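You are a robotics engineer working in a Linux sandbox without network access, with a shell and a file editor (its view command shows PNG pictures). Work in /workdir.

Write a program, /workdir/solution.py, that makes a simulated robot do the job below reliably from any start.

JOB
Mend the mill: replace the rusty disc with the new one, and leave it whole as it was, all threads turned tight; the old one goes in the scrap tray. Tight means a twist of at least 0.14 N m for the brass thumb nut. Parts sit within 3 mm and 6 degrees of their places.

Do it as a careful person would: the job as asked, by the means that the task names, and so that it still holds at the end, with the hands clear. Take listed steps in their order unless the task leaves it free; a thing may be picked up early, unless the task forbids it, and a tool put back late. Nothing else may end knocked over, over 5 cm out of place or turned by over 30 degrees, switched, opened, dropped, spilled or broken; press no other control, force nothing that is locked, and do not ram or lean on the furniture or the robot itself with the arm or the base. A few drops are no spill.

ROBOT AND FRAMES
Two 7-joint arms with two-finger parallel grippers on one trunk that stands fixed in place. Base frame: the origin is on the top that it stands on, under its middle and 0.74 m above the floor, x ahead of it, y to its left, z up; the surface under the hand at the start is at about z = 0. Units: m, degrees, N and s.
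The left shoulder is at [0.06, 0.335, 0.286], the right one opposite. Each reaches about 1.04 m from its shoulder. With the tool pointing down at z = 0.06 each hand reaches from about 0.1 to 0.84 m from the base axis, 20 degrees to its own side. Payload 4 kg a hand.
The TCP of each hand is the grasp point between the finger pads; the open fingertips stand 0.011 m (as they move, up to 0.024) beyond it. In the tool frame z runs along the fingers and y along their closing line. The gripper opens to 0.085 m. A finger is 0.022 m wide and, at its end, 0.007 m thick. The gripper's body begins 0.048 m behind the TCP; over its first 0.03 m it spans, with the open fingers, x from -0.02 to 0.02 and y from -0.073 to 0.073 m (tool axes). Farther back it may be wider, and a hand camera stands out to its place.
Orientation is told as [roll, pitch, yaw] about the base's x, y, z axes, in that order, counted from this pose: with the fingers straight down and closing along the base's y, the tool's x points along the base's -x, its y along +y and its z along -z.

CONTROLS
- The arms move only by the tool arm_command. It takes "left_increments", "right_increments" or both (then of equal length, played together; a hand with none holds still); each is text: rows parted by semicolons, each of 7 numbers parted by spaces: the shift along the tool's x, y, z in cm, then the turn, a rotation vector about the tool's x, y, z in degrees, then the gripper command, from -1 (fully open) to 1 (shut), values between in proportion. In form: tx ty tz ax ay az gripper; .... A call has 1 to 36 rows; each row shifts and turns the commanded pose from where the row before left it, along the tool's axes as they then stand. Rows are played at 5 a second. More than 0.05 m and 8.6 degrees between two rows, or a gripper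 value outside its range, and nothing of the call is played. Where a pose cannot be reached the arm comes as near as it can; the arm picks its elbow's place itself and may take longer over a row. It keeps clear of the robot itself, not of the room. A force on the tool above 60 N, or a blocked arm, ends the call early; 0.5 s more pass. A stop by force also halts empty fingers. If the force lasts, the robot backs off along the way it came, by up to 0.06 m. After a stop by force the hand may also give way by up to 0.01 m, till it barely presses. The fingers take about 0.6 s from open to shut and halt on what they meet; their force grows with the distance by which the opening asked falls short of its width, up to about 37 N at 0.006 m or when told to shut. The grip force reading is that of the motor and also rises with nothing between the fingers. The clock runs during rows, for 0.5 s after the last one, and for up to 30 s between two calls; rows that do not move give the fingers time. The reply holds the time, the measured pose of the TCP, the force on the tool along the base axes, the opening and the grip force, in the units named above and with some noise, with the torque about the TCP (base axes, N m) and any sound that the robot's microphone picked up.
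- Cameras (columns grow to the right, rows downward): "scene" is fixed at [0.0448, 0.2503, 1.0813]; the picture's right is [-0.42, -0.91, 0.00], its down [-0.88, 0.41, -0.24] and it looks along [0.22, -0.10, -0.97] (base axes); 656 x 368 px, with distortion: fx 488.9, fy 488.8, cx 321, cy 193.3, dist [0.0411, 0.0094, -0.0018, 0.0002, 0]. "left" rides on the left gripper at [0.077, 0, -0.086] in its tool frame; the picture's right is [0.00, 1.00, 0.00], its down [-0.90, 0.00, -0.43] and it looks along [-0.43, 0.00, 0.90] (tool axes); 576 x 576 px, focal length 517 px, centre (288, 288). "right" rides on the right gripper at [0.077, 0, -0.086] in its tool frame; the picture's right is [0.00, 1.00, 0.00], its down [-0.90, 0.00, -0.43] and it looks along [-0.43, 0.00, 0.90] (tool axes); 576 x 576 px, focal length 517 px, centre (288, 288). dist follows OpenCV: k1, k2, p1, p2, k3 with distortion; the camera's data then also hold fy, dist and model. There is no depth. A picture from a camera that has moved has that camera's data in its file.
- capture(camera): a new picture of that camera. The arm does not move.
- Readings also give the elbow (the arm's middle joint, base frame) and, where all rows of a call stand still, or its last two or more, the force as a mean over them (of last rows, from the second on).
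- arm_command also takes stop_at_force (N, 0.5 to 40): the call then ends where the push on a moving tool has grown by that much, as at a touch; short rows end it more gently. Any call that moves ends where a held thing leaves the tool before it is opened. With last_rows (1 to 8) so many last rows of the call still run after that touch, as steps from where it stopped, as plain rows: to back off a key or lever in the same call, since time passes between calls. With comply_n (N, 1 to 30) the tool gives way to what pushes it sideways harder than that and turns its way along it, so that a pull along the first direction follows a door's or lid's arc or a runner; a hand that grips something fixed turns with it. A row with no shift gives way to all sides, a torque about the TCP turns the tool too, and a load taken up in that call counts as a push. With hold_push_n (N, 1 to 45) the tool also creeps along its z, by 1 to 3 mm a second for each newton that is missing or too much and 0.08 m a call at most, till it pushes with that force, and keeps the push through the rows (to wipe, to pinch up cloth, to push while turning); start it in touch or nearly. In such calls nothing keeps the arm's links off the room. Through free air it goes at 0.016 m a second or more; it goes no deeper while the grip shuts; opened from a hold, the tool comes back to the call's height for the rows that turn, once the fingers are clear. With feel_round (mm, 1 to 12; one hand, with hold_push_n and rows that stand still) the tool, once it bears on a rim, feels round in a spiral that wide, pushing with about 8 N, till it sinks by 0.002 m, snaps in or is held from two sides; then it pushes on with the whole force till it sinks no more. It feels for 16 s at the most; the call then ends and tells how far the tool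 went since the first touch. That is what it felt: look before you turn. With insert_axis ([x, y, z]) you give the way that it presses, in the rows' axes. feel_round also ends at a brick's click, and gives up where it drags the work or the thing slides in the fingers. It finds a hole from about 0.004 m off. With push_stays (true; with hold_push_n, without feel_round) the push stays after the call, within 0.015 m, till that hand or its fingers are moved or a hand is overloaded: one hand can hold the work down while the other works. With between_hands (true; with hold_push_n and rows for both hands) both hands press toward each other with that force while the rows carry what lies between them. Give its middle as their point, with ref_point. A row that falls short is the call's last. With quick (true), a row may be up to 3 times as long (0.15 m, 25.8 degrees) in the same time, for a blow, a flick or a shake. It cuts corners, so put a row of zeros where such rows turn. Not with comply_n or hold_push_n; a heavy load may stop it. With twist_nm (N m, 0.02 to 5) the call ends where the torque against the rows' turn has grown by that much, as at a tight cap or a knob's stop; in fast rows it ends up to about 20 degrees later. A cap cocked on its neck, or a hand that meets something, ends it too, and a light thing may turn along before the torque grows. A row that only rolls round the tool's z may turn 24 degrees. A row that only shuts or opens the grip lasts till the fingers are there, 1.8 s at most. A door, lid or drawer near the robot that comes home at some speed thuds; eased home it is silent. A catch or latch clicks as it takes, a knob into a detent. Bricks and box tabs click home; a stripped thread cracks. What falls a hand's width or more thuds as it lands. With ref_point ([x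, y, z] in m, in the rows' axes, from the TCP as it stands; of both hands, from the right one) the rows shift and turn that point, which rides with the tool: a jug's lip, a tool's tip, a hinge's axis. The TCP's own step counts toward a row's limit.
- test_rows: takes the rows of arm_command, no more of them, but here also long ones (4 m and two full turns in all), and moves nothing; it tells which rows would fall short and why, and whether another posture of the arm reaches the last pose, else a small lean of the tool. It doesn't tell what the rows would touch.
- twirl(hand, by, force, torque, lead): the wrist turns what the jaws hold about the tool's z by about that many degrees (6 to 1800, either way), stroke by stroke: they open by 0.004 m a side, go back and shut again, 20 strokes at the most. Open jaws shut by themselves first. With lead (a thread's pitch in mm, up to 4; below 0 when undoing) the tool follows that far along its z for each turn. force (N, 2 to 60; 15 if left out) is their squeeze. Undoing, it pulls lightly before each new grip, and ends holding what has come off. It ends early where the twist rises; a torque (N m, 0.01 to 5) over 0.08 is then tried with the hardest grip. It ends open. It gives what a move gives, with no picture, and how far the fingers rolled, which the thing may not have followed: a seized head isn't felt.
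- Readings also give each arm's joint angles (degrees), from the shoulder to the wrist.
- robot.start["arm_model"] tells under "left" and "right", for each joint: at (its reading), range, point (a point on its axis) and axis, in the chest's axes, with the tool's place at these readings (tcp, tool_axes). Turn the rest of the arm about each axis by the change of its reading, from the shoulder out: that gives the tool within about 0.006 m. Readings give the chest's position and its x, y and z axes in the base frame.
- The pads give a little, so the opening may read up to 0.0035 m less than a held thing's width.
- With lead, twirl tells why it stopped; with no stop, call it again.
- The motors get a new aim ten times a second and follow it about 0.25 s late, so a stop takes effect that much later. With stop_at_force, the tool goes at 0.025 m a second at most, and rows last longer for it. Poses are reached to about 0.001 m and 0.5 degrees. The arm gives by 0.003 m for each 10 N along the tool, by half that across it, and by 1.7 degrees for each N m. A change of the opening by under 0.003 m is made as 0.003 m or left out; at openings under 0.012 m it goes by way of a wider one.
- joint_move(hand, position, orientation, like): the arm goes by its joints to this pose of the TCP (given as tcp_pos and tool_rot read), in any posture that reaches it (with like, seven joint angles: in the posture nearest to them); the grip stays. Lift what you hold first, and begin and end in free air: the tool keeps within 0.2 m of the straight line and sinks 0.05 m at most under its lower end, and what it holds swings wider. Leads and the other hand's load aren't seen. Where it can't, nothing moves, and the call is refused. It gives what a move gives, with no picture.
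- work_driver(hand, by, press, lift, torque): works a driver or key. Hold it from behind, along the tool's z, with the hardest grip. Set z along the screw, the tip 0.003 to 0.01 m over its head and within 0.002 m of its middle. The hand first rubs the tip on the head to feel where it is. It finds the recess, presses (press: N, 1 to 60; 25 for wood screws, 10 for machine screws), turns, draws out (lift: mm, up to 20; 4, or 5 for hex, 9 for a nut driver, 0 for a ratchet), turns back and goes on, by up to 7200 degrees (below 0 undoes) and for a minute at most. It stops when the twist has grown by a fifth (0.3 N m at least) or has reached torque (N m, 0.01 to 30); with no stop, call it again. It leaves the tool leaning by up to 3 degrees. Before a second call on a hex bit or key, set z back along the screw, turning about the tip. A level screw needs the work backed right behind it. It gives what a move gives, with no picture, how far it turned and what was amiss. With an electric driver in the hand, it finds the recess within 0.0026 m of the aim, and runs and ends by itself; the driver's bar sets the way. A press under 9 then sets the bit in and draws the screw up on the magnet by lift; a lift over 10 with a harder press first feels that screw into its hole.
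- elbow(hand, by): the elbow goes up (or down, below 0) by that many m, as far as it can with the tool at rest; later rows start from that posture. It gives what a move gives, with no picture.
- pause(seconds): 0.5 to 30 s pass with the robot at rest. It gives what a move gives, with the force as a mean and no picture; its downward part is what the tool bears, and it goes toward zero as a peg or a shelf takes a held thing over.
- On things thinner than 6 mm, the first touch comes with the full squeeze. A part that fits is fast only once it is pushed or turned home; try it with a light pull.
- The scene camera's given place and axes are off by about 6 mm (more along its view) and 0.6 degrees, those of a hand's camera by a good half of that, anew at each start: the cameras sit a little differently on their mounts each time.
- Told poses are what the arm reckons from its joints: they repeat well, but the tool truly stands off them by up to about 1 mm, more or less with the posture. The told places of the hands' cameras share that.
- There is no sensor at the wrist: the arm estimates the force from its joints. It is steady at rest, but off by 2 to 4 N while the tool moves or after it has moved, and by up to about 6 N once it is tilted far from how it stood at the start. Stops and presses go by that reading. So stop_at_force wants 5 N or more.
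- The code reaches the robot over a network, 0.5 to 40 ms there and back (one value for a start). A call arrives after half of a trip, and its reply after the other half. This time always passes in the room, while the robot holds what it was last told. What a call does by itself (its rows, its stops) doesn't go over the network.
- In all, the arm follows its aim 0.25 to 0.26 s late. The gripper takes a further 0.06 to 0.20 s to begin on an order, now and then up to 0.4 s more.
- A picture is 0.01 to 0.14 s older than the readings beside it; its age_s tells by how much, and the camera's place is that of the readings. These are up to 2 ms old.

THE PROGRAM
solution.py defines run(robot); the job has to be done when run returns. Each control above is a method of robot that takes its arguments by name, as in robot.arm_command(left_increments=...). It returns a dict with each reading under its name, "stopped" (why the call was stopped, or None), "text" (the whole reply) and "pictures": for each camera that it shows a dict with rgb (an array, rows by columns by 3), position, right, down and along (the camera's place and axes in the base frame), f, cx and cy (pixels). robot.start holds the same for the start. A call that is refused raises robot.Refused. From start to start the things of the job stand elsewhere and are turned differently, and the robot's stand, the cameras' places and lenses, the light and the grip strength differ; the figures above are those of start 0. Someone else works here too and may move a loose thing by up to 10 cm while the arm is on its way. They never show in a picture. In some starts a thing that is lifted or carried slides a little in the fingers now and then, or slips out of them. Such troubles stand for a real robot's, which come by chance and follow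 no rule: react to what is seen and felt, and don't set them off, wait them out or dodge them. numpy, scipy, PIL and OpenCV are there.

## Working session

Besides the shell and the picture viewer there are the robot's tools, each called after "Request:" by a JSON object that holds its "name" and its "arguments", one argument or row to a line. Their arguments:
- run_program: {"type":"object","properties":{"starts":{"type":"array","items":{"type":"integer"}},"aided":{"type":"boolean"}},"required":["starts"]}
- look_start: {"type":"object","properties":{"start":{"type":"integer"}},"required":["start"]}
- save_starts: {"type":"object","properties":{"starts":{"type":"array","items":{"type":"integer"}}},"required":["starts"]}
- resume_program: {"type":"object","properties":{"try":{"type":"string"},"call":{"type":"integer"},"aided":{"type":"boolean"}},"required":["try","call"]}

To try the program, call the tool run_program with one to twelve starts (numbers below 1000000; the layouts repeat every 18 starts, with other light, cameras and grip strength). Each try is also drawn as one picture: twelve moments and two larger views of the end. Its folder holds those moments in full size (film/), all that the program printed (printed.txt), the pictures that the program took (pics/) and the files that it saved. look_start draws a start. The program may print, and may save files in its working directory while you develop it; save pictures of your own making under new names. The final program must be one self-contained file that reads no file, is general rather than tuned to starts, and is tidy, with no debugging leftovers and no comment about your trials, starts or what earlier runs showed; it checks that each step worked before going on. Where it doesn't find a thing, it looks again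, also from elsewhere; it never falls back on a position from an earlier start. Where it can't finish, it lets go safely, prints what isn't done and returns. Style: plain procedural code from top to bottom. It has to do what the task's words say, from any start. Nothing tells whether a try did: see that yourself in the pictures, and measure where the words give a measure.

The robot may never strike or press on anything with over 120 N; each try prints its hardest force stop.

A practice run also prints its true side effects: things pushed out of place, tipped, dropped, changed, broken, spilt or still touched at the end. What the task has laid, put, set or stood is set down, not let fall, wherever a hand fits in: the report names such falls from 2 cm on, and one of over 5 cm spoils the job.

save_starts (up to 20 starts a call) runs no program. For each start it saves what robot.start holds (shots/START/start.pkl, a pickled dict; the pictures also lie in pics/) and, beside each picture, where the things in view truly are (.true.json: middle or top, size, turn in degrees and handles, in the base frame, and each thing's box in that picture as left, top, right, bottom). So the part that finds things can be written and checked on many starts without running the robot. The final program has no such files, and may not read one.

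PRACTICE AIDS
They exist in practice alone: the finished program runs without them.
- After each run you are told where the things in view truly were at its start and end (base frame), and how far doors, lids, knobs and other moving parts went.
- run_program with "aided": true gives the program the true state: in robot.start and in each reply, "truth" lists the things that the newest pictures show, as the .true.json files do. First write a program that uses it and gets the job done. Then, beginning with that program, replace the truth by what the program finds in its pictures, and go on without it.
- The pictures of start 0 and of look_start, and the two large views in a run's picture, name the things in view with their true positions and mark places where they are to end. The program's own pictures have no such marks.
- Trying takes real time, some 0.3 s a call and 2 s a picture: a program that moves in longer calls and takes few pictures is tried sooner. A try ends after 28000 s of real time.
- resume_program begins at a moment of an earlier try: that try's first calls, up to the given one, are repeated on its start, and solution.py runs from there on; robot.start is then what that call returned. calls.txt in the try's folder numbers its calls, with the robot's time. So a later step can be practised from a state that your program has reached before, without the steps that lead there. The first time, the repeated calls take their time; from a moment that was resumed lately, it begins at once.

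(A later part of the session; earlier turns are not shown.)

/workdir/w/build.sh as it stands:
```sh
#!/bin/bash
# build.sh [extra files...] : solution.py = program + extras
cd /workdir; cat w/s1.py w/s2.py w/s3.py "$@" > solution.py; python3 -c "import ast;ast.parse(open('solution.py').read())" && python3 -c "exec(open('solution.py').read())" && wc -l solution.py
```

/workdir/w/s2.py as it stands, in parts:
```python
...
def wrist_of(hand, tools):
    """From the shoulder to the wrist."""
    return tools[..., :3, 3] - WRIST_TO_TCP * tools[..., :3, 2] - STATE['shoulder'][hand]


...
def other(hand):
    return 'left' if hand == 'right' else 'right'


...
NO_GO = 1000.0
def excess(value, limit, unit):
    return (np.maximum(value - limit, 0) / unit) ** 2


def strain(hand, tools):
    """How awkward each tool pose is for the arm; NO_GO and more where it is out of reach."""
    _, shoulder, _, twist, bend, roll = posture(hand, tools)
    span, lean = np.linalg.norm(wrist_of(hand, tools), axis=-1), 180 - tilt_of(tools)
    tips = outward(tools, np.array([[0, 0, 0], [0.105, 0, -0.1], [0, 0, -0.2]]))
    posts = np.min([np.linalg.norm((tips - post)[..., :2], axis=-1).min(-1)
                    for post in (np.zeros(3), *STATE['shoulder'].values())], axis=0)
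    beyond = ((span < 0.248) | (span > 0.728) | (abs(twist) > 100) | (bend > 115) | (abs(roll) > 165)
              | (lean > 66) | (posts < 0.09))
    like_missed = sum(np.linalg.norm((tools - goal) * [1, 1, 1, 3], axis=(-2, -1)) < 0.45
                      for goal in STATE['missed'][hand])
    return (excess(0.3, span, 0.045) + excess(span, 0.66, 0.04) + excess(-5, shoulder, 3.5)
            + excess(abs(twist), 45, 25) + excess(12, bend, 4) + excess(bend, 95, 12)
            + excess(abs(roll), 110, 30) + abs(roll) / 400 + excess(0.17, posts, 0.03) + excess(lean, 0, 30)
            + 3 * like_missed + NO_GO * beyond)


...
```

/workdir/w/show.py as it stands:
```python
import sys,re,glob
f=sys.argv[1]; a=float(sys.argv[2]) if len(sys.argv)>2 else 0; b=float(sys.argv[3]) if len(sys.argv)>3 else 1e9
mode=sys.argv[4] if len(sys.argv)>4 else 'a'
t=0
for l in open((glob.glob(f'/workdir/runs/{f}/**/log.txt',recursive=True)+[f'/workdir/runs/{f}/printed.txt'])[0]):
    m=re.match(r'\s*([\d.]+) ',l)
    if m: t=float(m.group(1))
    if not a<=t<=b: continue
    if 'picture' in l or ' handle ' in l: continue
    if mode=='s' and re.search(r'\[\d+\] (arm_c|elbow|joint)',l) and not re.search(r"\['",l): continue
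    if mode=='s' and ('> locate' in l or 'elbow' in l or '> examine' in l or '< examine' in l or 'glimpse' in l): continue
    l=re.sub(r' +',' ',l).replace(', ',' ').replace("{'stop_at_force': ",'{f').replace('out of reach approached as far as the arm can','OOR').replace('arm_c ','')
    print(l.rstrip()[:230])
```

Request:
{"name": "run_program", "arguments": {
  "starts": [12,15,16,17],
  "aided": true
}}

```text
start 12: the program ran to its end; ended at 609 s after 235 calls; force stops 0; side effects: none; picture: runs/034_start12/film.png
truly, at the start (base frame, m): food mill bowl middle [0.291, 0.21, 0.059], turned -64.0 degrees; new disc middle [0.26, -0.045, 0.025], turned -106.0 degrees; mill crank middle [0.312, 0.156, 0.098], turned -64.0 degrees; brass thumb nut middle [0.306, 0.167, 0.116], turned -64.0 degrees; rusty disc middle [0.306, 0.167, 0.075], turned -64.0 degrees; scrap tray top [0.36, -0.23, 0.004], turned -90.0 degrees; crank rest middle [0.37, 0.445, 0.03], turned -90.0 degrees; leaflet middle [0.638, 0.179, 0.133], turned -91.0 degrees; scrap tray middle [0.36, -0.23, 0.011], turned -90.0 degrees
truly, at the end (base frame, m): food mill bowl middle [0.29, 0.207, 0.059], turned -66.0 degrees; new disc middle [0.26, -0.045, 0.025], turned -106.0 degrees; mill crank middle [0.366, 0.207, 0.107], turned -163.0 degrees; brass thumb nut middle [0.42, -0.022, 0.009], turned -106.0 degrees; rusty disc middle [0.304, 0.164, 0.075], turned -66.0 degrees; scrap tray top [0.36, -0.23, 0.004], turned -90.0 degrees; crank rest middle [0.37, 0.445, 0.03], turned -90.0 degrees; scrap tray middle [0.36, -0.23, 0.011], turned -90.0 degrees
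253 PROVOKED nut>table way (357.3 98.5 171.0 y134.6 t1.0)
255 Trying again: the nut slipped out of the fingers.
256    now nut TRUE c(356 99 114) y-98.0 t8 z[0.102, 0.126] mill (304.7 164.1 0.0 y-64.2 t0.0)
393 PROVOKED crank>rest way (354.9 247.2 130.8 y-81.8 t3.4)
395 Trying again: the crank slipped out of the fingers.
396    now crank TRUE c(366 207 107) y-163.0 t90 z[0.029, 0.185] mill (303.9 164.2 0.0 y-66.4 t0.0)
600 Stopped: the crank was not found. Not done: crank to the rest, old disc to the tray, new disc to the mill, crank to the mill, nut to the mill, nut turned tight.

start 15: the program ran to its end; ended at 708 s after 289 calls; force stops 0; side effects: none; picture: runs/034_start15/film.png
truly, at the start (base frame, m): food mill bowl middle [0.366, 0.262, 0.059], turned -105.0 degrees; new disc middle [0.377, 0.016, 0.025], turned -125.0 degrees; mill crank middle [0.347, 0.207, 0.098], turned -105.0 degrees; brass thumb nut middle [0.35, 0.219, 0.116], turned -105.0 degrees; rusty disc middle [0.35, 0.22, 0.075], turned -105.0 degrees; scrap tray top [0.36, -0.18, 0.004], turned -90.0 degrees; scrap tray middle [0.36, -0.18, 0.011], turned -90.0 degrees; crank rest middle [0.37, 0.495, 0.03], turned -90.0 degrees
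truly, at the end (base frame, m): food mill bowl middle [0.366, 0.26, 0.059], turned -104.0 degrees; new disc middle [0.377, 0.016, 0.025], turned -125.0 degrees; mill crank middle [0.506, 0.204, 0.019], turned -52.0 degrees; brass thumb nut middle [0.323, 0.219, 0.062], turned 158.0 degrees; rusty disc middle [0.351, 0.218, 0.075], turned -104.0 degrees; scrap tray top [0.36, -0.18, 0.004], turned -90.0 degrees; scrap tray middle [0.36, -0.18, 0.011], turned -90.0 degrees; crank rest middle [0.37, 0.495, 0.03], turned -90.0 degrees; leaflet middle [0.658, 0.265, 0.133], turned -89.0 degrees
262 PROVOKED nut>table way (330.2 181.7 164.0 y110.8 t1.4)
264 Trying again: the nut slipped out of the fingers.
265    now nut TRUE c(324 219 62) y158.0 t180 z[0.053, 0.071] mill (349.9 218.1 0.0 y-104.9 t0.0)
297 Trying again: the fingers cannot get at the nut.
339 Trying again: the fingers cannot get at the nut.
435 PROVOKED crank>rest way (385.7 315.2 130.2 y-118.9 t1.8)
437 Trying again: the crank slipped out of the fingers.
438    now crank TRUE c(404 275 111) y-155.0 t87 z[0.037, 0.185] mill (350.0 217.6 0.0 y-104.2 t0.0)
512 Trying again: the rest is not where it was.
541 Trying again: the rest is not where it was.
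546 PROVOKED crank>mill way (404.4 320.2 161.6 y-119.6 t7.3)
548 Trying again: the crank slipped out of the fingers.
548    now crank TRUE c(506 204 19) y-52.0 t148 z[-0.059, 0.097] mill (350.4 217.7 0.0 y-104.2 t0.0)
695 Stopped: the crank was not found. Not done: nut to the table, crank to the rest, old disc to the tray, new disc to the mill, crank to the mill, nut to the mill, nut turned tight.

start 16: the program ran to its end; ended at 1009 s after 415 calls; force stops 0; side effects: none; picture: runs/034_start16/film.png
truly, at the start (base frame, m): food mill bowl middle [0.348, 0.217, 0.059], turned -76.0 degrees; new disc middle [0.28, -0.048, 0.025], turned 71.0 degrees; mill crank middle [0.358, 0.16, 0.098], turned -76.0 degrees; brass thumb nut middle [0.355, 0.172, 0.116], turned -76.0 degrees; rusty disc middle [0.355, 0.172, 0.075], turned -76.0 degrees; scrap tray top [0.36, -0.23, 0.004], turned -90.0 degrees; crank rest middle [0.37, 0.445, 0.03], turned -90.0 degrees; leaflet middle [0.623, 0.103, 0.133], turned -88.0 degrees
truly, at the end (base frame, m): food mill bowl middle [0.348, 0.216, 0.059], turned -77.0 degrees; new disc middle [0.28, -0.048, 0.025], turned 71.0 degrees; mill crank middle [0.367, 0.433, 0.058], turned -105.0 degrees; brass thumb nut middle [0.134, 0.094, 0.015], turned 150.0 degrees; rusty disc middle [0.353, 0.171, 0.075], turned -78.0 degrees; scrap tray top [0.36, -0.23, 0.004], turned -90.0 degrees; scrap tray middle [0.36, -0.23, 0.011], turned -90.0 degrees
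248 PROVOKED nut>table way (314.9 130.0 163.9 y125.7 t0.9)
250 Trying again: the nut slipped out of the fingers.
251    now nut TRUE c(335 151 70) y-9.0 t125 z[0.048, 0.093] mill (353.2 170.8 0.0 y-76.2 t0.0)
284 Trying again: the fingers cannot get at the nut.
327 Trying again: the fingers cannot get at the nut.
429 PROVOKED crank>rest way (371.8 216.3 130.9 y-87.2 t2.5)
432 Trying again: the crank slipped out of the fingers.
432    now crank TRUE c(369 183 85) y-65.0 t59 z[-0.004, 0.174] mill (353.1 170.8 0.0 y-77.4 t0.0)
672 Trying again: the right hand was held up on its way.
730 Trying again: the nut is not where it was.
741 Trying again: the right hand was held up on its way.
923 Trying again: the left hand was held up on its way.
980 Trying again: the left hand was held up on its way.
984 Trying again: the left hand was held up on its way.
990 Trying again: the left hand was held up on its way.
994 Trying again: the left hand was held up on its way.
997 Trying again: the left hand was held up on its way.
1001 Trying again: the left hand was held up on its way.
1003 Stopped: the nut could not be put on the table. Not done: nut to the table, crank to the rest, old disc to the tray, new disc to the mill, crank to the mill, nut to the mill, nut turned tight.
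1004 Trying again: the left hand was held up on its way.
1005 Trying again: the left hand was held up on its way.
1006 Trying again: the left hand was held up on its way.
1008 Trying again: the left hand was held up on its way.
1009 The left hand could not be taken clear.

start 17: the program ran to its end; ended at 1051 s after 406 calls; force stops 0; side effects: none; picture: runs/034_start17/film.png
truly, at the start (base frame, m): food mill bowl middle [0.32, 0.188, 0.059], turned -129.0 degrees; new disc middle [0.214, -0.067, 0.025], turned -13.0 degrees; mill crank middle [0.28, 0.146, 0.098], turned -129.0 degrees; brass thumb nut middle [0.288, 0.156, 0.116], turned -129.0 degrees; rusty disc middle [0.288, 0.156, 0.075], turned -129.0 degrees; scrap tray top [0.36, -0.23, 0.004], turned -90.0 degrees; scrap tray middle [0.36, -0.23, 0.011], turned -90.0 degrees; leaflet middle [0.635, 0.251, 0.133], turned -80.0 degrees
truly, at the end (base frame, m): food mill bowl middle [0.318, 0.186, 0.059], turned -129.0 degrees; new disc middle [0.214, -0.067, 0.025], turned -13.0 degrees; mill crank middle [0.344, -0.077, 0.019], turned 126.0 degrees; brass thumb nut middle [0.296, 0.124, 0.062], turned -85.0 degrees; rusty disc middle [0.286, 0.155, 0.075], turned -129.0 degrees; scrap tray top [0.36, -0.232, 0.004], turned -90.0 degrees; crank rest middle [0.37, 0.445, 0.03], turned -90.0 degrees; scrap tray middle [0.36, -0.232, 0.011], turned -90.0 degrees
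254 PROVOKED nut>table way (347.8 104.9 173.2 y77.1 t0.8)
256 Trying again: the nut slipped out of the fingers.
257    now nut TRUE c(296 123 62) y-85.0 t180 z[0.053, 0.071] mill (286.6 153.3 0.0 y-128.5 t0.0)
316 Trying again: the fingers cannot get at the nut.
361 Trying again: the fingers cannot get at the nut.
459 PROVOKED crank>rest way (352.2 247.2 130.7 y-137.8 t1.4)
461 Trying again: the crank slipped out of the fingers.
462    now crank TRUE c(298 224 107) y-65.0 t95 z[0.025, 0.188] mill (286.6 153.4 0.0 y-128.4 t0.0)
589 PROVOKED crank>mill way (378.4 76.1 171.6 y-125.6 t61.5)
590 Trying again: the crank slipped out of the fingers.
592    now crank TRUE c(344 -77 19) y126.0 t151 z[-0.054, 0.092] mill (287.3 152.6 0.0 y-129.3 t0.0)
649 Trying again: the fingers cannot get at the crank.
692 Trying again: the fingers cannot get at the crank.
734 Trying again: the fingers cannot get at the crank.
776 Trying again: the fingers cannot get at the crank.
819 Trying again: the fingers cannot get at the crank.
862 Trying again: the fingers cannot get at the crank.
905 Trying again: the fingers cannot get at the crank.
948 Trying again: the fingers cannot get at the crank.
991 Trying again: the fingers cannot get at the crank.
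1035 Trying again: the fingers cannot get at the crank.
1044 Stopped: the crank could not be put on the rest. Not done: nut to the table, crank to the rest, old disc to the tray, new disc to the mill, crank to the mill, nut to the mill, nut turned tight.
```

```bash
cd /workdir; python3 w/show.py 034_start16 640 745 s | cut -c1-220 | tail -32; echo; python3 w/show.py 034_start16 905 986 a | cut -c1-220 | grep -v -E "locate|examine" | tail -30
```

```text
 660.9 - calibrate [[view view view view view view] arr(11200 4 4)] = True [-1.82 -0.16 1.77] [0.22 0.01 0.03] 1.8s
 660.9 - find [[view view view view view view] mill [0.353 0.171 0. ] 0.15] = [(353.1 170.7 0.0 y0.0 t0.0) 0.99] TRUE c(348 216 59) y-77.0 t0 z[0.0 0.118]
 669.4 REFUSED joint_move it found no way there; nothing moved [[0.173 0.126 0.18 ] [ 40.485 3.119 -145.364] arr(7,)]
 671.5 [268] r 10 [190.5 132.8 183.5] [34.6 -5.9 -131.9] F [2.7 0.2 0.9] w 0.0852 q [95 48 15 66 13 90 -35] e [34 -14 563] ['right hand OOR: row 8 (row 8: the arm would meet the other arm; sho']
 671.5 > recover [nut the right hand was held up on its way]
Trying again: the right hand was held up on its way.
 692.2 - find [[view view view] mill [0.353 0.171 0. ] 0.15] = [(353.0 170.9 -0.3 y0.0 t0.0) 0.989] TRUE c(348 216 59) y-77.0 t0 z[0.0 0.118]
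 707.1 - find [[view view view] nut [0.18 0.061 0.017] 0.15] = [(180.3 60.0 17.0 y72.7 t179.4) 0.684] TRUE c(181 60 9) y-106.0 t180 z[0.0 0.018] 8.5s
 707.1 > pick_up [nut table]
 707.1 > plan_move [nut table]
 707.1 < plan_move = [right (-13.6 0.0 -5.8 y0.0 t60.0) table]
 707.1 > reach_for [right nut (-13.6 0.0 -5.8 y0.0 t60.0)]
 719.0 REFUSED joint_move it found no way there; nothing moved [[0.11 0.105 0.13 ] [ 0.432 60.594 148.112] arr(7,)]
 726.3 - track [view nut 0.25] = True (181.1 59.5 17.2 y-32.3 t178.9) q 0.74 TRUE c(181 60 9) y-106.0 t180 z[0.0 0.018]
 730.4 - track [view nut 0.25] = False (181.1 59.5 17.2 y-32.3 t178.9) q 0.03 s0.00 TRUE c(181 60 9) y-106.0 t180 z[0.0 0.018]
 730.4 > recover [nut the nut is not where it was]
Trying again: the nut is not where it was.
 740.0 REFUSED joint_move it found no way there; nothing moved [[0.181 0.123 0.221] [ 7.751 39.649 141.287] arr(7,)]
 741.1 [296] r 5 [161.3 114.1 201.7] [5.5 46.8 144.1] F [-0.1 0.4 -1.6] w 0.0852 q [92 50 -7 66 33 102 -141] e [51 -6 554] ['right hand OOR: row 3 (row 3: the arm would meet the other arm; sho']
 741.1 > recover [nut the right hand was held up on its way]
Trying again: the right hand was held up on its way.

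Trying again: the left hand was held up on its way.
 924.4 [359] l 1 [101.8 12.0 182.6] [-25.2 56.9 -141.2] F [6.3 0.5 1.6] w 0.0852 q [97 52 2 78 13 107 -150] e [24 -2 542]
 926.1 [360] joint l 1 [201.8 35.2 235.2] [-22.4 34.3 -124.3] F [3.5 0.8 0.9] w 0.0852 q [73 35 1 84 9 99 -137] e [132 97 629]
 927.8 [361] joint l 1 [289.2 88.8 287.4] [-13.8 14.7 -109.9] F [1.3 -0.9 -0.2] w 0.0852 q [51 19 0 90 4 89 -123] e [150 225 682]
 929.5 [362] joint l 1 [352.9 170.7 340.3] [0.0 0.0 -98.8] F [2.5 -1.5 -0.3] w 0.0852 q [29 3 1 97 0 79 -109] e [84 323 706]
 935.8 [364] joint l 1 [353.1 170.6 339.6] [0.0 -0.2 151.6] F [2.3 -0.4 0.7] w 0.0852 q [24 3 -4 96 0 79 0] e [85 323 706]
 942.0 [366] joint l 1 [353.2 170.6 339.7] [0.1 -0.2 41.7] F [1.8 0.6 1.6] w 0.0852 q [19 3 -9 96 0 79 109] e [86 326 706]
 942.0 - find [[view view view] mill [0.353 0.171 0. ] 0.15] = [(353.1 170.8 -0.2 y0.0 t0.0) 0.99] TRUE c(348 216 59) y-77.0 t0 z[0.0 0.118]
 944.9 [368] joint l 1 [248.6 106.7 257.1] [-2.5 -1.0 20.7] F [3.5 1.0 0.4] w 0.0852 q [29 0 -20 116 0 60 109] e [61 335 707]
 947.3 [369] joint l 1 [133.0 115.7 175.0] [-4.6 -1.9 -0.1] F [4.0 0.7 0.1] w 0.0852 q [58 -2 -12 137 0 39 110] e [52 351 706]
 953.6 [371] joint l 1 [138.4 100.7 174.8] [0.0 0.2 109.5] F [3.1 1.0 2.2] w 0.0852 q [68 2 -2 132 0 44 0] e [72 315 706]
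 959.9 [373] joint l 1 [138.5 101.1 175.0] [0.1 -0.1 -140.5] F [-0.1 1.3 -0.4] w 0.0852 q [70 2 0 132 0 45 -110] e [71 315 706]
 959.9 - find [[view view view] nut [0.138 0.101 0.015] 0.15] = [(138.8 101.6 15.0 y-28.3 t91.5) 0.511] TRUE c(134 94 15) y150.0 t90 z[-0.006 0.036] 11.0s
 959.9 > pick_up [nut table]
 959.9 > plan_move [nut table]
 959.9 < plan_move = [left (-13.7 0.0 26.9 y180.0 t150.0) table]
 959.9 > reach_for [left nut (-13.7 0.0 26.9 y180.0 t150.0)]
 973.7 [376] joint l 1 [131.8 64.9 152.4] [-14.6 14.8 -138.0] F [3.4 2.2 1.7] w 0.0852 q [78 23 -1 113 5 63 -127] e [98 168 672]
 975.4 [377] joint l 1 [119.5 33.6 129.2] [-22.1 35.6 -138.4] F [3.8 0.5 1.0] w 0.0852 q [88 42 0 95 9 82 -141] e [71 46 596]
 977.0 [378] joint l 1 [98.1 12.2 106.6] [-18.9 60.0 -135.8] F [4.4 -0.3 1.0] w 0.0852 q [98 60 1 78 14 100 -157] e [12 -34 492]
 978.1 [379] l 1 [98.1 12.2 106.7] [-18.9 59.9 -135.8] F [4.5 -0.3 1.1] w 0.0416 q [98 60 1 78 14 100 -157] e [12 -34 492]
 980.2 [380] l 10 {f10} [98.1 12.5 77.6] [-18.9 60.0 -135.8] F [3.8 1.0 3.7] w 0.0416 q [98 63 1 78 14 98 -157] e [11 -43 472] ["left hand OOR: row 8 (row 8: the arm would meet the robot's body; s"]
 980.2 > recover [nut the left hand was held up on its way]
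Trying again: the left hand was held up on its way.
 981.7 [381] l 13 {f10} [92.5 -2.0 85.3] [-18.9 59.9 -135.8] F [2.8 1.1 1.9] w 0.0416 q [98 64 2 74 13 101 -157] e [8 -45 469] ['left hand OOR: row 5 (row 5: the arm would meet the other arm; shor']
 982.8 [382] l 1 [95.3 -1.3 85.4] [-18.6 60.1 -135.5] F [8.2 0.3 0.5] w 0.084 q [98 64 2 74 13 101 -157] e [8 -46 469]
 984.5 [383] l 13 {f10} [91.9 -1.6 107.3] [-18.9 60.0 -135.8] F [5.5 0.5 4.5] w 0.0852 q [100 61 5 75 12 102 -154] e [-4 -36 483] ['stops so far: 1' 'stopped in row 6 (left hand): the arm was blocked (arm near the other 
 984.5 > recover [nut the left hand was held up on its way]
Trying again: the left hand was held up on its way.
 985.6 [384] l 1 [91.9 -1.7 107.3] [-18.9 59.9 -135.8] F [5.5 0.5 4.5] w 0.0416 q [100 61 5 75 12 102 -154] e [-4 -36 483]
```

```bash
cd /workdir; python3 - <<'E'
s=open('w/s2.py').read()
s=s.replace("""    beyond = ((span < 0.248) | (span > 0.728) | (abs(twist) > 100) | (bend > 115) | (abs(roll) > 165)
              | (lean > 66) | (posts < 0.09))
""","""    # The forearm must not reach across the front of the other shoulder.
    across = np.linalg.norm(wrist_of(other(hand), tools)[..., :2], axis=-1)
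    beyond = ((span < 0.248) | (span > 0.728) | (abs(twist) > 100) | (bend > 115) | (abs(roll) > 165)
              | (lean > 66) | (posts < 0.09) | (across < 0.27))
""")
s=s.replace("""            + 3 * like_missed + NO_GO * beyond)""","""            + excess(0.35, across, 0.04) + 3 * like_missed + NO_GO * beyond)""")
open('w/s2.py','w').write(s)
E
w/build.sh w/dbg.py
```

```text
1477 solution.py
```

Request:
{"name": "run_program", "arguments": {
  "starts": [22,101,202,303,404,505,606,707,808,909],
  "aided": true
}}

```text
start 22: the program ran to its end; ended at 858 s after 311 calls; force stops 0; side effects: none; picture: runs/035_start22/film.png
truly, at the start (base frame, m): food mill bowl middle [0.451, 0.015, 0.059], turned -8.0 degrees; new disc middle [0.703, -0.008, 0.025], turned 106.0 degrees; mill crank middle [0.508, 0.003, 0.098], turned -8.0 degrees; brass thumb nut middle [0.495, 0.005, 0.116], turned -8.0 degrees; rusty disc middle [0.495, 0.005, 0.075], turned -8.0 degrees; scrap tray top [0.88, 0.01, 0.004], turned 0.0 degrees; leaflet middle [0.597, 0.307, 0.133], turned 5.0 degrees; crank rest middle [0.205, 0.02, 0.03], turned 0.0 degrees
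truly, at the end (base frame, m): food mill bowl middle [0.452, 0.016, 0.059], turned -8.0 degrees; new disc middle [0.495, 0.005, 0.075], turned 98.0 degrees; mill crank middle [0.509, 0.004, 0.098], turned -8.0 degrees; brass thumb nut middle [0.496, 0.005, 0.116], turned -103.0 degrees; rusty disc middle [0.88, 0.009, 0.029], turned -59.0 degrees; leaflet middle [0.597, 0.307, 0.133], turned 5.0 degrees
854 The mill is mended.

start 101: the program ran to its end; ended at 822 s after 311 calls; force stops 0; side effects: none; picture: runs/035_start101/film.png
truly, at the start (base frame, m): food mill bowl middle [0.301, 0.284, 0.059], turned -123.0 degrees; new disc middle [0.301, 0.039, 0.025], turned -87.0 degrees; mill crank middle [0.265, 0.239, 0.098], turned -123.0 degrees; brass thumb nut middle [0.272, 0.249, 0.116], turned -123.0 degrees; rusty disc middle [0.273, 0.249, 0.075], turned -123.0 degrees; scrap tray top [0.31, -0.13, 0.004], turned -90.0 degrees; scrap tray middle [0.31, -0.13, 0.011], turned -90.0 degrees; leaflet middle [0.591, 0.22, 0.133], turned -94.0 degrees; crank rest middle [0.32, 0.545, 0.03], turned -90.0 degrees
truly, at the end (base frame, m): food mill bowl middle [0.301, 0.284, 0.059], turned -125.0 degrees; new disc middle [0.272, 0.25, 0.075], turned -62.0 degrees; mill crank middle [0.264, 0.239, 0.098], turned -125.0 degrees; brass thumb nut middle [0.271, 0.25, 0.116], turned 144.0 degrees; rusty disc middle [0.311, -0.129, 0.029], turned -61.0 degrees; scrap tray top [0.31, -0.13, 0.004], turned -90.0 degrees; crank rest middle [0.321, 0.546, 0.03], turned -90.0 degrees; scrap tray middle [0.31, -0.13, 0.011], turned -90.0 degrees
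817 The mill is mended.

start 202: the program ran to its end; ended at 927 s after 346 calls; force stops 0; side effects: none; picture: runs/035_start202/film.png
truly, at the start (base frame, m): food mill bowl middle [0.451, 0.016, 0.059], turned -8.0 degrees; new disc middle [0.703, -0.008, 0.025], turned 106.0 degrees; mill crank middle [0.508, 0.004, 0.098], turned -8.0 degrees; brass thumb nut middle [0.495, 0.005, 0.116], turned -8.0 degrees; rusty disc middle [0.495, 0.005, 0.075], turned -8.0 degrees; scrap tray top [0.88, 0.01, 0.004], turned 0.0 degrees; crank rest middle [0.205, 0.02, 0.03], turned 0.0 degrees; leaflet middle [0.597, 0.307, 0.133], turned 5.0 degrees
truly, at the end (base frame, m): food mill bowl middle [0.453, 0.016, 0.059], turned -8.0 degrees; new disc middle [0.496, 0.005, 0.075], turned 98.0 degrees; mill crank middle [0.509, 0.003, 0.098], turned -11.0 degrees; brass thumb nut middle [0.496, 0.006, 0.116], turned -96.0 degrees; rusty disc middle [0.881, 0.01, 0.029], turned -59.0 degrees; scrap tray top [0.88, 0.01, 0.004], turned 0.0 degrees; leaflet middle [0.597, 0.307, 0.133], turned 5.0 degrees
464 Trying again: the new disc slipped out of the fingers.
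924 The mill is mended.

start 303: the program ran to its end; ended at 1014 s after 380 calls; force stops 0; side effects: none; picture: runs/035_start303/film.png
truly, at the start (base frame, m): food mill bowl middle [0.366, 0.262, 0.059], turned -105.0 degrees; new disc middle [0.377, 0.016, 0.025], turned -125.0 degrees; mill crank middle [0.347, 0.207, 0.098], turned -105.0 degrees; brass thumb nut middle [0.35, 0.219, 0.116], turned -105.0 degrees; rusty disc middle [0.35, 0.219, 0.075], turned -105.0 degrees; scrap tray top [0.36, -0.18, 0.004], turned -90.0 degrees; crank rest middle [0.37, 0.495, 0.03], turned -90.0 degrees; leaflet middle [0.658, 0.264, 0.133], turned -89.0 degrees; scrap tray middle [0.36, -0.18, 0.011], turned -90.0 degrees
truly, at the end (base frame, m): food mill bowl middle [0.362, 0.258, 0.059], turned -104.0 degrees; new disc middle [0.348, 0.216, 0.075], turned -104.0 degrees; mill crank middle [0.344, 0.203, 0.098], turned -105.0 degrees; brass thumb nut middle [0.347, 0.216, 0.116], turned 161.0 degrees; rusty disc middle [0.359, -0.181, 0.029], turned -53.0 degrees; scrap tray top [0.36, -0.18, 0.004], turned -90.0 degrees; scrap tray middle [0.36, -0.18, 0.011], turned -90.0 degrees; crank rest middle [0.371, 0.496, 0.03], turned -90.0 degrees
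413 Trying again: the old disc slipped out of the fingers.
598 Trying again: the new disc slipped out of the fingers.
1009 The mill is mended.

start 404: the program ran to its end; ended at 555 s after 193 calls; force stops 0; side effects: none; picture: runs/035_start404/film.png
truly, at the start (base frame, m): food mill bowl middle [0.3, 0.219, 0.059], turned -98.0 degrees; new disc middle [0.374, -0.02, 0.025], turned -126.0 degrees; mill crank middle [0.287, 0.163, 0.098], turned -98.0 degrees; brass thumb nut middle [0.289, 0.175, 0.116], turned -98.0 degrees; rusty disc middle [0.289, 0.175, 0.075], turned -98.0 degrees; scrap tray top [0.36, -0.23, 0.004], turned -90.0 degrees; leaflet middle [0.586, 0.105, 0.133], turned -95.0 degrees; scrap tray middle [0.36, -0.23, 0.011], turned -90.0 degrees; crank rest middle [0.37, 0.445, 0.03], turned -90.0 degrees
truly, at the end (base frame, m): food mill bowl middle [0.298, 0.218, 0.059], turned -99.0 degrees; new disc middle [0.374, -0.02, 0.025], turned -126.0 degrees; mill crank middle [0.302, 0.18, 0.086], turned -92.0 degrees; brass thumb nut middle [0.22, -0.022, 0.009], turned -14.0 degrees; rusty disc middle [0.286, 0.174, 0.075], turned -100.0 degrees; scrap tray top [0.36, -0.23, 0.004], turned -90.0 degrees; crank rest middle [0.37, 0.445, 0.03], turned -90.0 degrees; scrap tray middle [0.36, -0.23, 0.011], turned -90.0 degrees; leaflet middle [0.586, 0.105, 0.133], turned -95.0 degrees
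359 Trying again: the crank slipped out of the fingers.
535 Stopped: the crank was not found. Not done: crank to the rest, old disc to the tray, new disc to the mill, crank to the mill, nut to the mill, nut turned tight.

start 505: the program ran to its end; ended at 839 s after 304 calls; force stops 0; side effects: none; picture: runs/035_start505/film.png
truly, at the start (base frame, m): food mill bowl middle [0.317, 0.185, 0.059], turned -71.0 degrees; new disc middle [0.4, -0.06, 0.025], turned 152.0 degrees; mill crank middle [0.332, 0.129, 0.098], turned -71.0 degrees; brass thumb nut middle [0.327, 0.141, 0.116], turned -71.0 degrees; rusty disc middle [0.327, 0.141, 0.075], turned -71.0 degrees; scrap tray top [0.36, -0.23, 0.004], turned -90.0 degrees; leaflet middle [0.613, 0.285, 0.133], turned -81.0 degrees; scrap tray middle [0.36, -0.23, 0.011], turned -90.0 degrees; crank rest middle [0.37, 0.445, 0.03], turned -90.0 degrees
truly, at the end (base frame, m): food mill bowl middle [0.318, 0.182, 0.059], turned -73.0 degrees; new disc middle [0.327, 0.139, 0.075], turned 173.0 degrees; mill crank middle [0.331, 0.126, 0.098], turned -74.0 degrees; brass thumb nut middle [0.327, 0.138, 0.116], turned -178.0 degrees; rusty disc middle [0.36, -0.229, 0.029], turned -120.0 degrees; scrap tray top [0.36, -0.23, 0.004], turned -90.0 degrees; crank rest middle [0.37, 0.446, 0.03], turned -90.0 degrees; scrap tray middle [0.36, -0.23, 0.011], turned -90.0 degrees; leaflet middle [0.613, 0.285, 0.133], turned -81.0 degrees
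836 The mill is mended.

start 606: the program ran to its end; ended at 847 s after 309 calls; force stops 0; side effects: none; picture: runs/035_start606/film.png
truly, at the start (base frame, m): food mill bowl middle [0.291, 0.21, 0.059], turned -64.0 degrees; new disc middle [0.26, -0.045, 0.025], turned -106.0 degrees; mill crank middle [0.312, 0.156, 0.098], turned -64.0 degrees; brass thumb nut middle [0.306, 0.167, 0.116], turned -64.0 degrees; rusty disc middle [0.306, 0.167, 0.075], turned -64.0 degrees; scrap tray top [0.36, -0.23, 0.004], turned -90.0 degrees; leaflet middle [0.638, 0.179, 0.133], turned -91.0 degrees; crank rest middle [0.37, 0.445, 0.03], turned -90.0 degrees; scrap tray middle [0.36, -0.23, 0.011], turned -90.0 degrees
truly, at the end (base frame, m): food mill bowl middle [0.291, 0.205, 0.059], turned -63.0 degrees; new disc middle [0.307, 0.163, 0.075], turned -79.0 degrees; mill crank middle [0.313, 0.151, 0.098], turned -63.0 degrees; brass thumb nut middle [0.307, 0.163, 0.116], turned -135.0 degrees; rusty disc middle [0.36, -0.23, 0.029], turned -29.0 degrees; scrap tray top [0.36, -0.23, 0.004], turned -90.0 degrees; scrap tray middle [0.36, -0.23, 0.011], turned -90.0 degrees; crank rest middle [0.37, 0.445, 0.03], turned -90.0 degrees
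843 The mill is mended.

start 707: the program ran to its end; ended at 841 s after 314 calls; force stops 0; side effects: none; picture: runs/035_start707/film.png
truly, at the start (base frame, m): food mill bowl middle [0.247, 0.201, 0.059], turned -100.0 degrees; new disc middle [0.34, -0.06, 0.025], turned -1.0 degrees; mill crank middle [0.233, 0.144, 0.098], turned -100.0 degrees; brass thumb nut middle [0.235, 0.157, 0.116], turned -100.0 degrees; rusty disc middle [0.235, 0.157, 0.075], turned -100.0 degrees; scrap tray top [0.26, -0.23, 0.004], turned -90.0 degrees; leaflet middle [0.53, 0.22, 0.133], turned -84.0 degrees; crank rest middle [0.27, 0.445, 0.03], turned -90.0 degrees; scrap tray middle [0.26, -0.23, 0.011], turned -90.0 degrees
truly, at the end (base frame, m): food mill bowl middle [0.247, 0.199, 0.059], turned -100.0 degrees; new disc middle [0.235, 0.156, 0.075], turned 27.0 degrees; mill crank middle [0.232, 0.142, 0.098], turned -101.0 degrees; brass thumb nut middle [0.235, 0.155, 0.116], turned 160.0 degrees; rusty disc middle [0.26, -0.23, 0.029], turned -36.0 degrees; scrap tray top [0.26, -0.23, 0.004], turned -90.0 degrees; leaflet middle [0.53, 0.22, 0.133], turned -84.0 degrees; crank rest middle [0.27, 0.446, 0.03], turned -90.0 degrees; scrap tray middle [0.26, -0.23, 0.011], turned -90.0 degrees
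838 The mill is mended.

start 808: the program ran to its end; ended at 870 s after 413 calls; force stops 0; side effects: none; picture: runs/035_start808/film.png
truly, at the start (base frame, m): food mill bowl middle [0.348, 0.217, 0.059], turned -76.0 degrees; new disc middle [0.28, -0.048, 0.025], turned 71.0 degrees; mill crank middle [0.358, 0.16, 0.098], turned -76.0 degrees; brass thumb nut middle [0.355, 0.173, 0.116], turned -76.0 degrees; rusty disc middle [0.355, 0.173, 0.075], turned -76.0 degrees; scrap tray top [0.36, -0.23, 0.004], turned -90.0 degrees; crank rest middle [0.37, 0.445, 0.03], turned -90.0 degrees; leaflet middle [0.623, 0.103, 0.133], turned -88.0 degrees; scrap tray middle [0.36, -0.23, 0.011], turned -90.0 degrees
truly, at the end (base frame, m): food mill bowl middle [0.349, 0.217, 0.059], turned -75.0 degrees; new disc middle [0.356, 0.173, 0.075], turned 71.0 degrees; mill crank middle [0.359, 0.161, 0.098], turned -75.0 degrees; brass thumb nut middle [0.388, 0.17, 0.062], turned -141.0 degrees; rusty disc middle [0.36, -0.23, 0.029], turned -123.0 degrees; scrap tray top [0.36, -0.23, 0.004], turned -90.0 degrees; scrap tray middle [0.36, -0.23, 0.011], turned -90.0 degrees; crank rest middle [0.37, 0.445, 0.03], turned -90.0 degrees
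270 Trying again: the left hand was held up on its way.
622 Trying again: the nut slipped out of the fingers.
808 Trying again: the nut does not go onto the mill.
850 Trying again: the nut does not go onto the mill.
851 Trying again: the nut cannot be set on the table in this grip.
852 Trying again: the nut cannot be set on the table in this grip.
854 Trying again: the nut cannot be set on the table in this grip.
854 Trying again: the nut cannot be set on the table in this grip.
856 Trying again: the nut cannot be set on the table in this grip.
856 Trying again: the nut cannot be set on the table in this grip.
858 Trying again: the nut cannot be set on the table in this grip.
859 Trying again: the nut cannot be set on the table in this grip.
859 Stopped: the nut could not be put on the mill. Not done: nut to the mill, nut turned tight.

start 909: the program ran to its end; ended at 958 s after 356 calls; force stops 0; side effects: none; picture: runs/035_start909/film.png
truly, at the start (base frame, m): food mill bowl middle [0.337, 0.204, 0.059], turned -103.0 degrees; new disc middle [0.24, -0.025, 0.025], turned 88.0 degrees; mill crank middle [0.32, 0.149, 0.098], turned -103.0 degrees; brass thumb nut middle [0.323, 0.161, 0.116], turned -103.0 degrees; rusty disc middle [0.323, 0.161, 0.075], turned -103.0 degrees; scrap tray top [0.31, -0.18, 0.004], turned -90.0 degrees; scrap tray middle [0.31, -0.18, 0.011], turned -90.0 degrees; leaflet middle [0.603, 0.151, 0.133], turned -97.0 degrees; crank rest middle [0.32, 0.495, 0.03], turned -90.0 degrees
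truly, at the end (base frame, m): food mill bowl middle [0.336, 0.202, 0.059], turned -105.0 degrees; new disc middle [0.32, 0.161, 0.075], turned 119.0 degrees; mill crank middle [0.316, 0.147, 0.098], turned -106.0 degrees; brass thumb nut middle [0.32, 0.16, 0.116], turned 160.0 degrees; rusty disc middle [0.311, -0.18, 0.029], turned -138.0 degrees; scrap tray top [0.31, -0.18, 0.004], turned -90.0 degrees; crank rest middle [0.32, 0.496, 0.03], turned -90.0 degrees; scrap tray middle [0.31, -0.18, 0.011], turned -90.0 degrees; leaflet middle [0.603, 0.151, 0.133], turned -97.0 degrees
404 Trying again: the old disc slipped out of the fingers.
470 Trying again: the old disc slipped out of the fingers.
955 The mill is mended.
```

```bash
cd /workdir; grep -B1 -h "> recover.*slipped" runs/035_*/log.txt | grep -v "^--" | sed -E 's/ +/ /g' | cut -c1-260 | grep -v recover; echo; python3 w/show.py 035_start404 355 540 s | cut -c1-200 | grep -E "find|track|slip|measure"; echo; python3 w/show.py 035_start808 262 272 a | cut -c1-260 | tail -8
```

```text
 464.2 [198] arm_c l 15 {'stop_at_force': 10} [701.2, -7.1, 130.5] [-0.2, 7.9, 149.9] F [-1.1, 0.4, -1.0] w 0.0079 q [28, 61, 1, 36, -1, 73, 3] e [390, 160, 484] ['stopped in row 4 (left hand): the held thing left the tool; the commanded pose is now the measur
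 412.7 [176] joint r 1 [396.4, 133.5, 179.7] [0.5, -6.4, -173.7] F [4.5, -3.5, 0.1] w 0.0076 q [51, 45, 0, 62, -4, 77, -44] e [249, -98, 582] ['stopped (right hand): the held thing left the tool; the commanded pose is now the measured one']
 598.0 [247] arm_c l 14 {'stop_at_force': 10} [376.9, 15.7, 111.9] [-0.2, -0.1, 135.0] F [-0.5, -0.8, -1.2] w 0.0084 q [44, 32, 0, 102, 0, 45, 0] e [222, 177, 641] ['stopped in row 14 (left hand): the held thing left the tool; the commanded pose is now the mea
 359.3 [149] joint l 1 [331.7, 223.9, 186.1] [-0.8, 1.5, -115.3] F [1.0, 1.7, -0.7] w 0.0156 q [22, 8, 0, 123, 2, 49, -88] e [116, 312, 702] ['stopped (left hand): the held thing left the tool; the commanded pose is now the measured one']
 622.4 [277] arm_c l 16 {'stop_at_force': 10} [179.9, 58.5, 67.5] [0.0, 0.0, 120.1] F [0.2, 1.8, -4.2] w 0.0204 q [65, 24, 0, 132, 0, 22, -6] e [138, 171, 668] ['stopped in row 8 (left hand): the held thing left the tool; the commanded pose is now the measured
 404.0 [172] arm_c r 18 {'stop_at_force': 10} [321.5, 160.4, 140.1] [0.0, -0.2, -118.0] F [-0.7, -1.5, -2.8] w 0.0085 q [60, 41, -1, 76, 1, 61, 0] e [202, -88, 598] ['stopped in row 9 (right hand): the held thing left the tool; the commanded pose is now the me
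 470.5 [195] arm_c r 17 {'stop_at_force': 10} [322.1, 162.6, 161.7] [-0.2, -7.5, -177.9] F [-0.4, 1.4, -1.7] w 0.0075 q [58, 43, 0, 69, -6, 71, -54] e [218, -88, 591] ['stopped in row 13 (right hand): the held thing left the tool; the commanded pose is now the

 356.8 - measure_load [view crank] = None (287.1 177.2 130.4 y-99.1 t2.7) held(0.3 -0.1 54.9 y179.7 t179.9) q 0.85 TRUE c(285 162 174) y-99.0 t3 z[0.128 0.22]
 359.3 > recover [crank the crank slipped out of the fingers]
Trying again: the crank slipped out of the fingers.
 379.5 - find [[view view view] mill [0.287 0.175 0. ] 0.15] = [(286.5 175.3 -0.3 y0.0 t0.0) 0.988] TRUE c(298 218 59) y-99.0 t0 z[0.0 0.118]
 394.9 - find [[view view view] crank [0.332 0.226 0.131] 0.15] = [(330.1 212.0 60.8 y-100.8 t46.5) 0.309] TRUE c(302 180 86) y-92.0 t56 z[-0.003 0.175] 18.9s
 394.9 - find [[view] crank [0.5 0.05] 0.6] = [(331.0 206.2 72.4 y-90.9 t56.5) 0.605] TRUE c(302 180 86) y-92.0 t56 z[-0.003 0.175] 8.0s
 435.6 - find [[view view view] crank [0.331 0.206 0.072] 0.15] = [(331.8 211.5 63.6 y-98.1 t48.2) 0.33] TRUE c(302 180 86) y-92.0 t56 z[-0.003 0.175] 18.5s
 468.7 - find [[view] crank [0.5 0.05] 0.6] = [(289.4 180.3 55.6 y-99.7 t5.1) 0.438] TRUE c(302 180 86) y-92.0 t56 z[-0.003 0.175] 3.4s
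 468.7 - find [[view] crank [0.5 0.05] 0.6] = [(344.5 232.7 87.2 y-68.9 t99.0) 0.429] TRUE c(302 180 86) y-92.0 t56 z[-0.003 0.175] 7.3s
 468.7 - find [[view] crank [0.5 0.05] 0.6] = [(348.2 217.3 68.7 y168.6 t98.8) 0.411] TRUE c(302 180 86) y-92.0 t56 z[-0.003 0.175] 6.6s
 511.0 - find [[view] crank [0.5 0.05] 0.6] = [(451.5 -34.4 40.1 y-18.0 t65.4) 0.436] TRUE c(302 180 86) y-92.0 t56 z[-0.003 0.175] 3.3s
 511.0 - find [[view] crank [0.5 0.05] 0.6] = [(373.4 -22.3 0.0 y-26.9 t0.0) 0.394] TRUE c(302 180 86) y-92.0 t56 z[-0.003 0.175]
 511.0 - find [[view] crank [0.5 0.05] 0.6] = [(331.1 228.2 57.1 y-125.2 t58.8) 0.413] TRUE c(302 180 86) y-92.0 t56 z[-0.003 0.175] 5.2s
 535.2 - find [[view] crank [0.5 0.05] 0.6] = [(372.5 -16.7 0.0 y-33.2 t0.0) 0.453] TRUE c(302 180 86) y-92.0 t56 z[-0.003 0.175] 4.2s
 535.2 - find [[view] crank [0.5 0.05] 0.6] = [(490.8 -34.2 70.7 y-110.0 t99.7) 0.544] TRUE c(302 180 86) y-92.0 t56 z[-0.003 0.175] 3.5s
 535.2 - find [[view] crank [0.5 0.05] 0.6] = [(690.2 -73.4 105.1 y-56.4 t111.1) 0.462] TRUE c(302 180 86) y-92.0 t56 z[-0.003 0.175] 4.3s

 267.4 [108] joint l 1 [180.1 59.7 104.0] [0.7 -0.5 106.6] F [-0.6 3.1 -3.3] w 0.0289 q [65 19 0 130 -1 31 9] e [122 206 683]
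 267.4 - measure_load [view nut] = None (179.8 61.4 74.2 y0.4 t26.4) held(-1.5 -0.5 29.8 y-73.7 t154.1) q 0.00 s0.55 TRUE c(180 60 80) y152.0 t1 z[0.071 0.089]
 270.0 [110] l 16 {f10} [178.8 64.7 69.9] [0.7 12.2 107.5] F [1.1 1.7 -3.6] w 0.0289 q [57 21 -6 144 -6 1 15] e [148 203 676] ['left hand OOR: row 8 (row 8: joint 4 at its end (1 is at the should']
 270.0 > recover [nut the left hand was held up on its way]
Trying again: the left hand was held up on its way.
 270.0 > locate [mill]
 270.0 > locate [table]
 270.0 > set_down [table]
```

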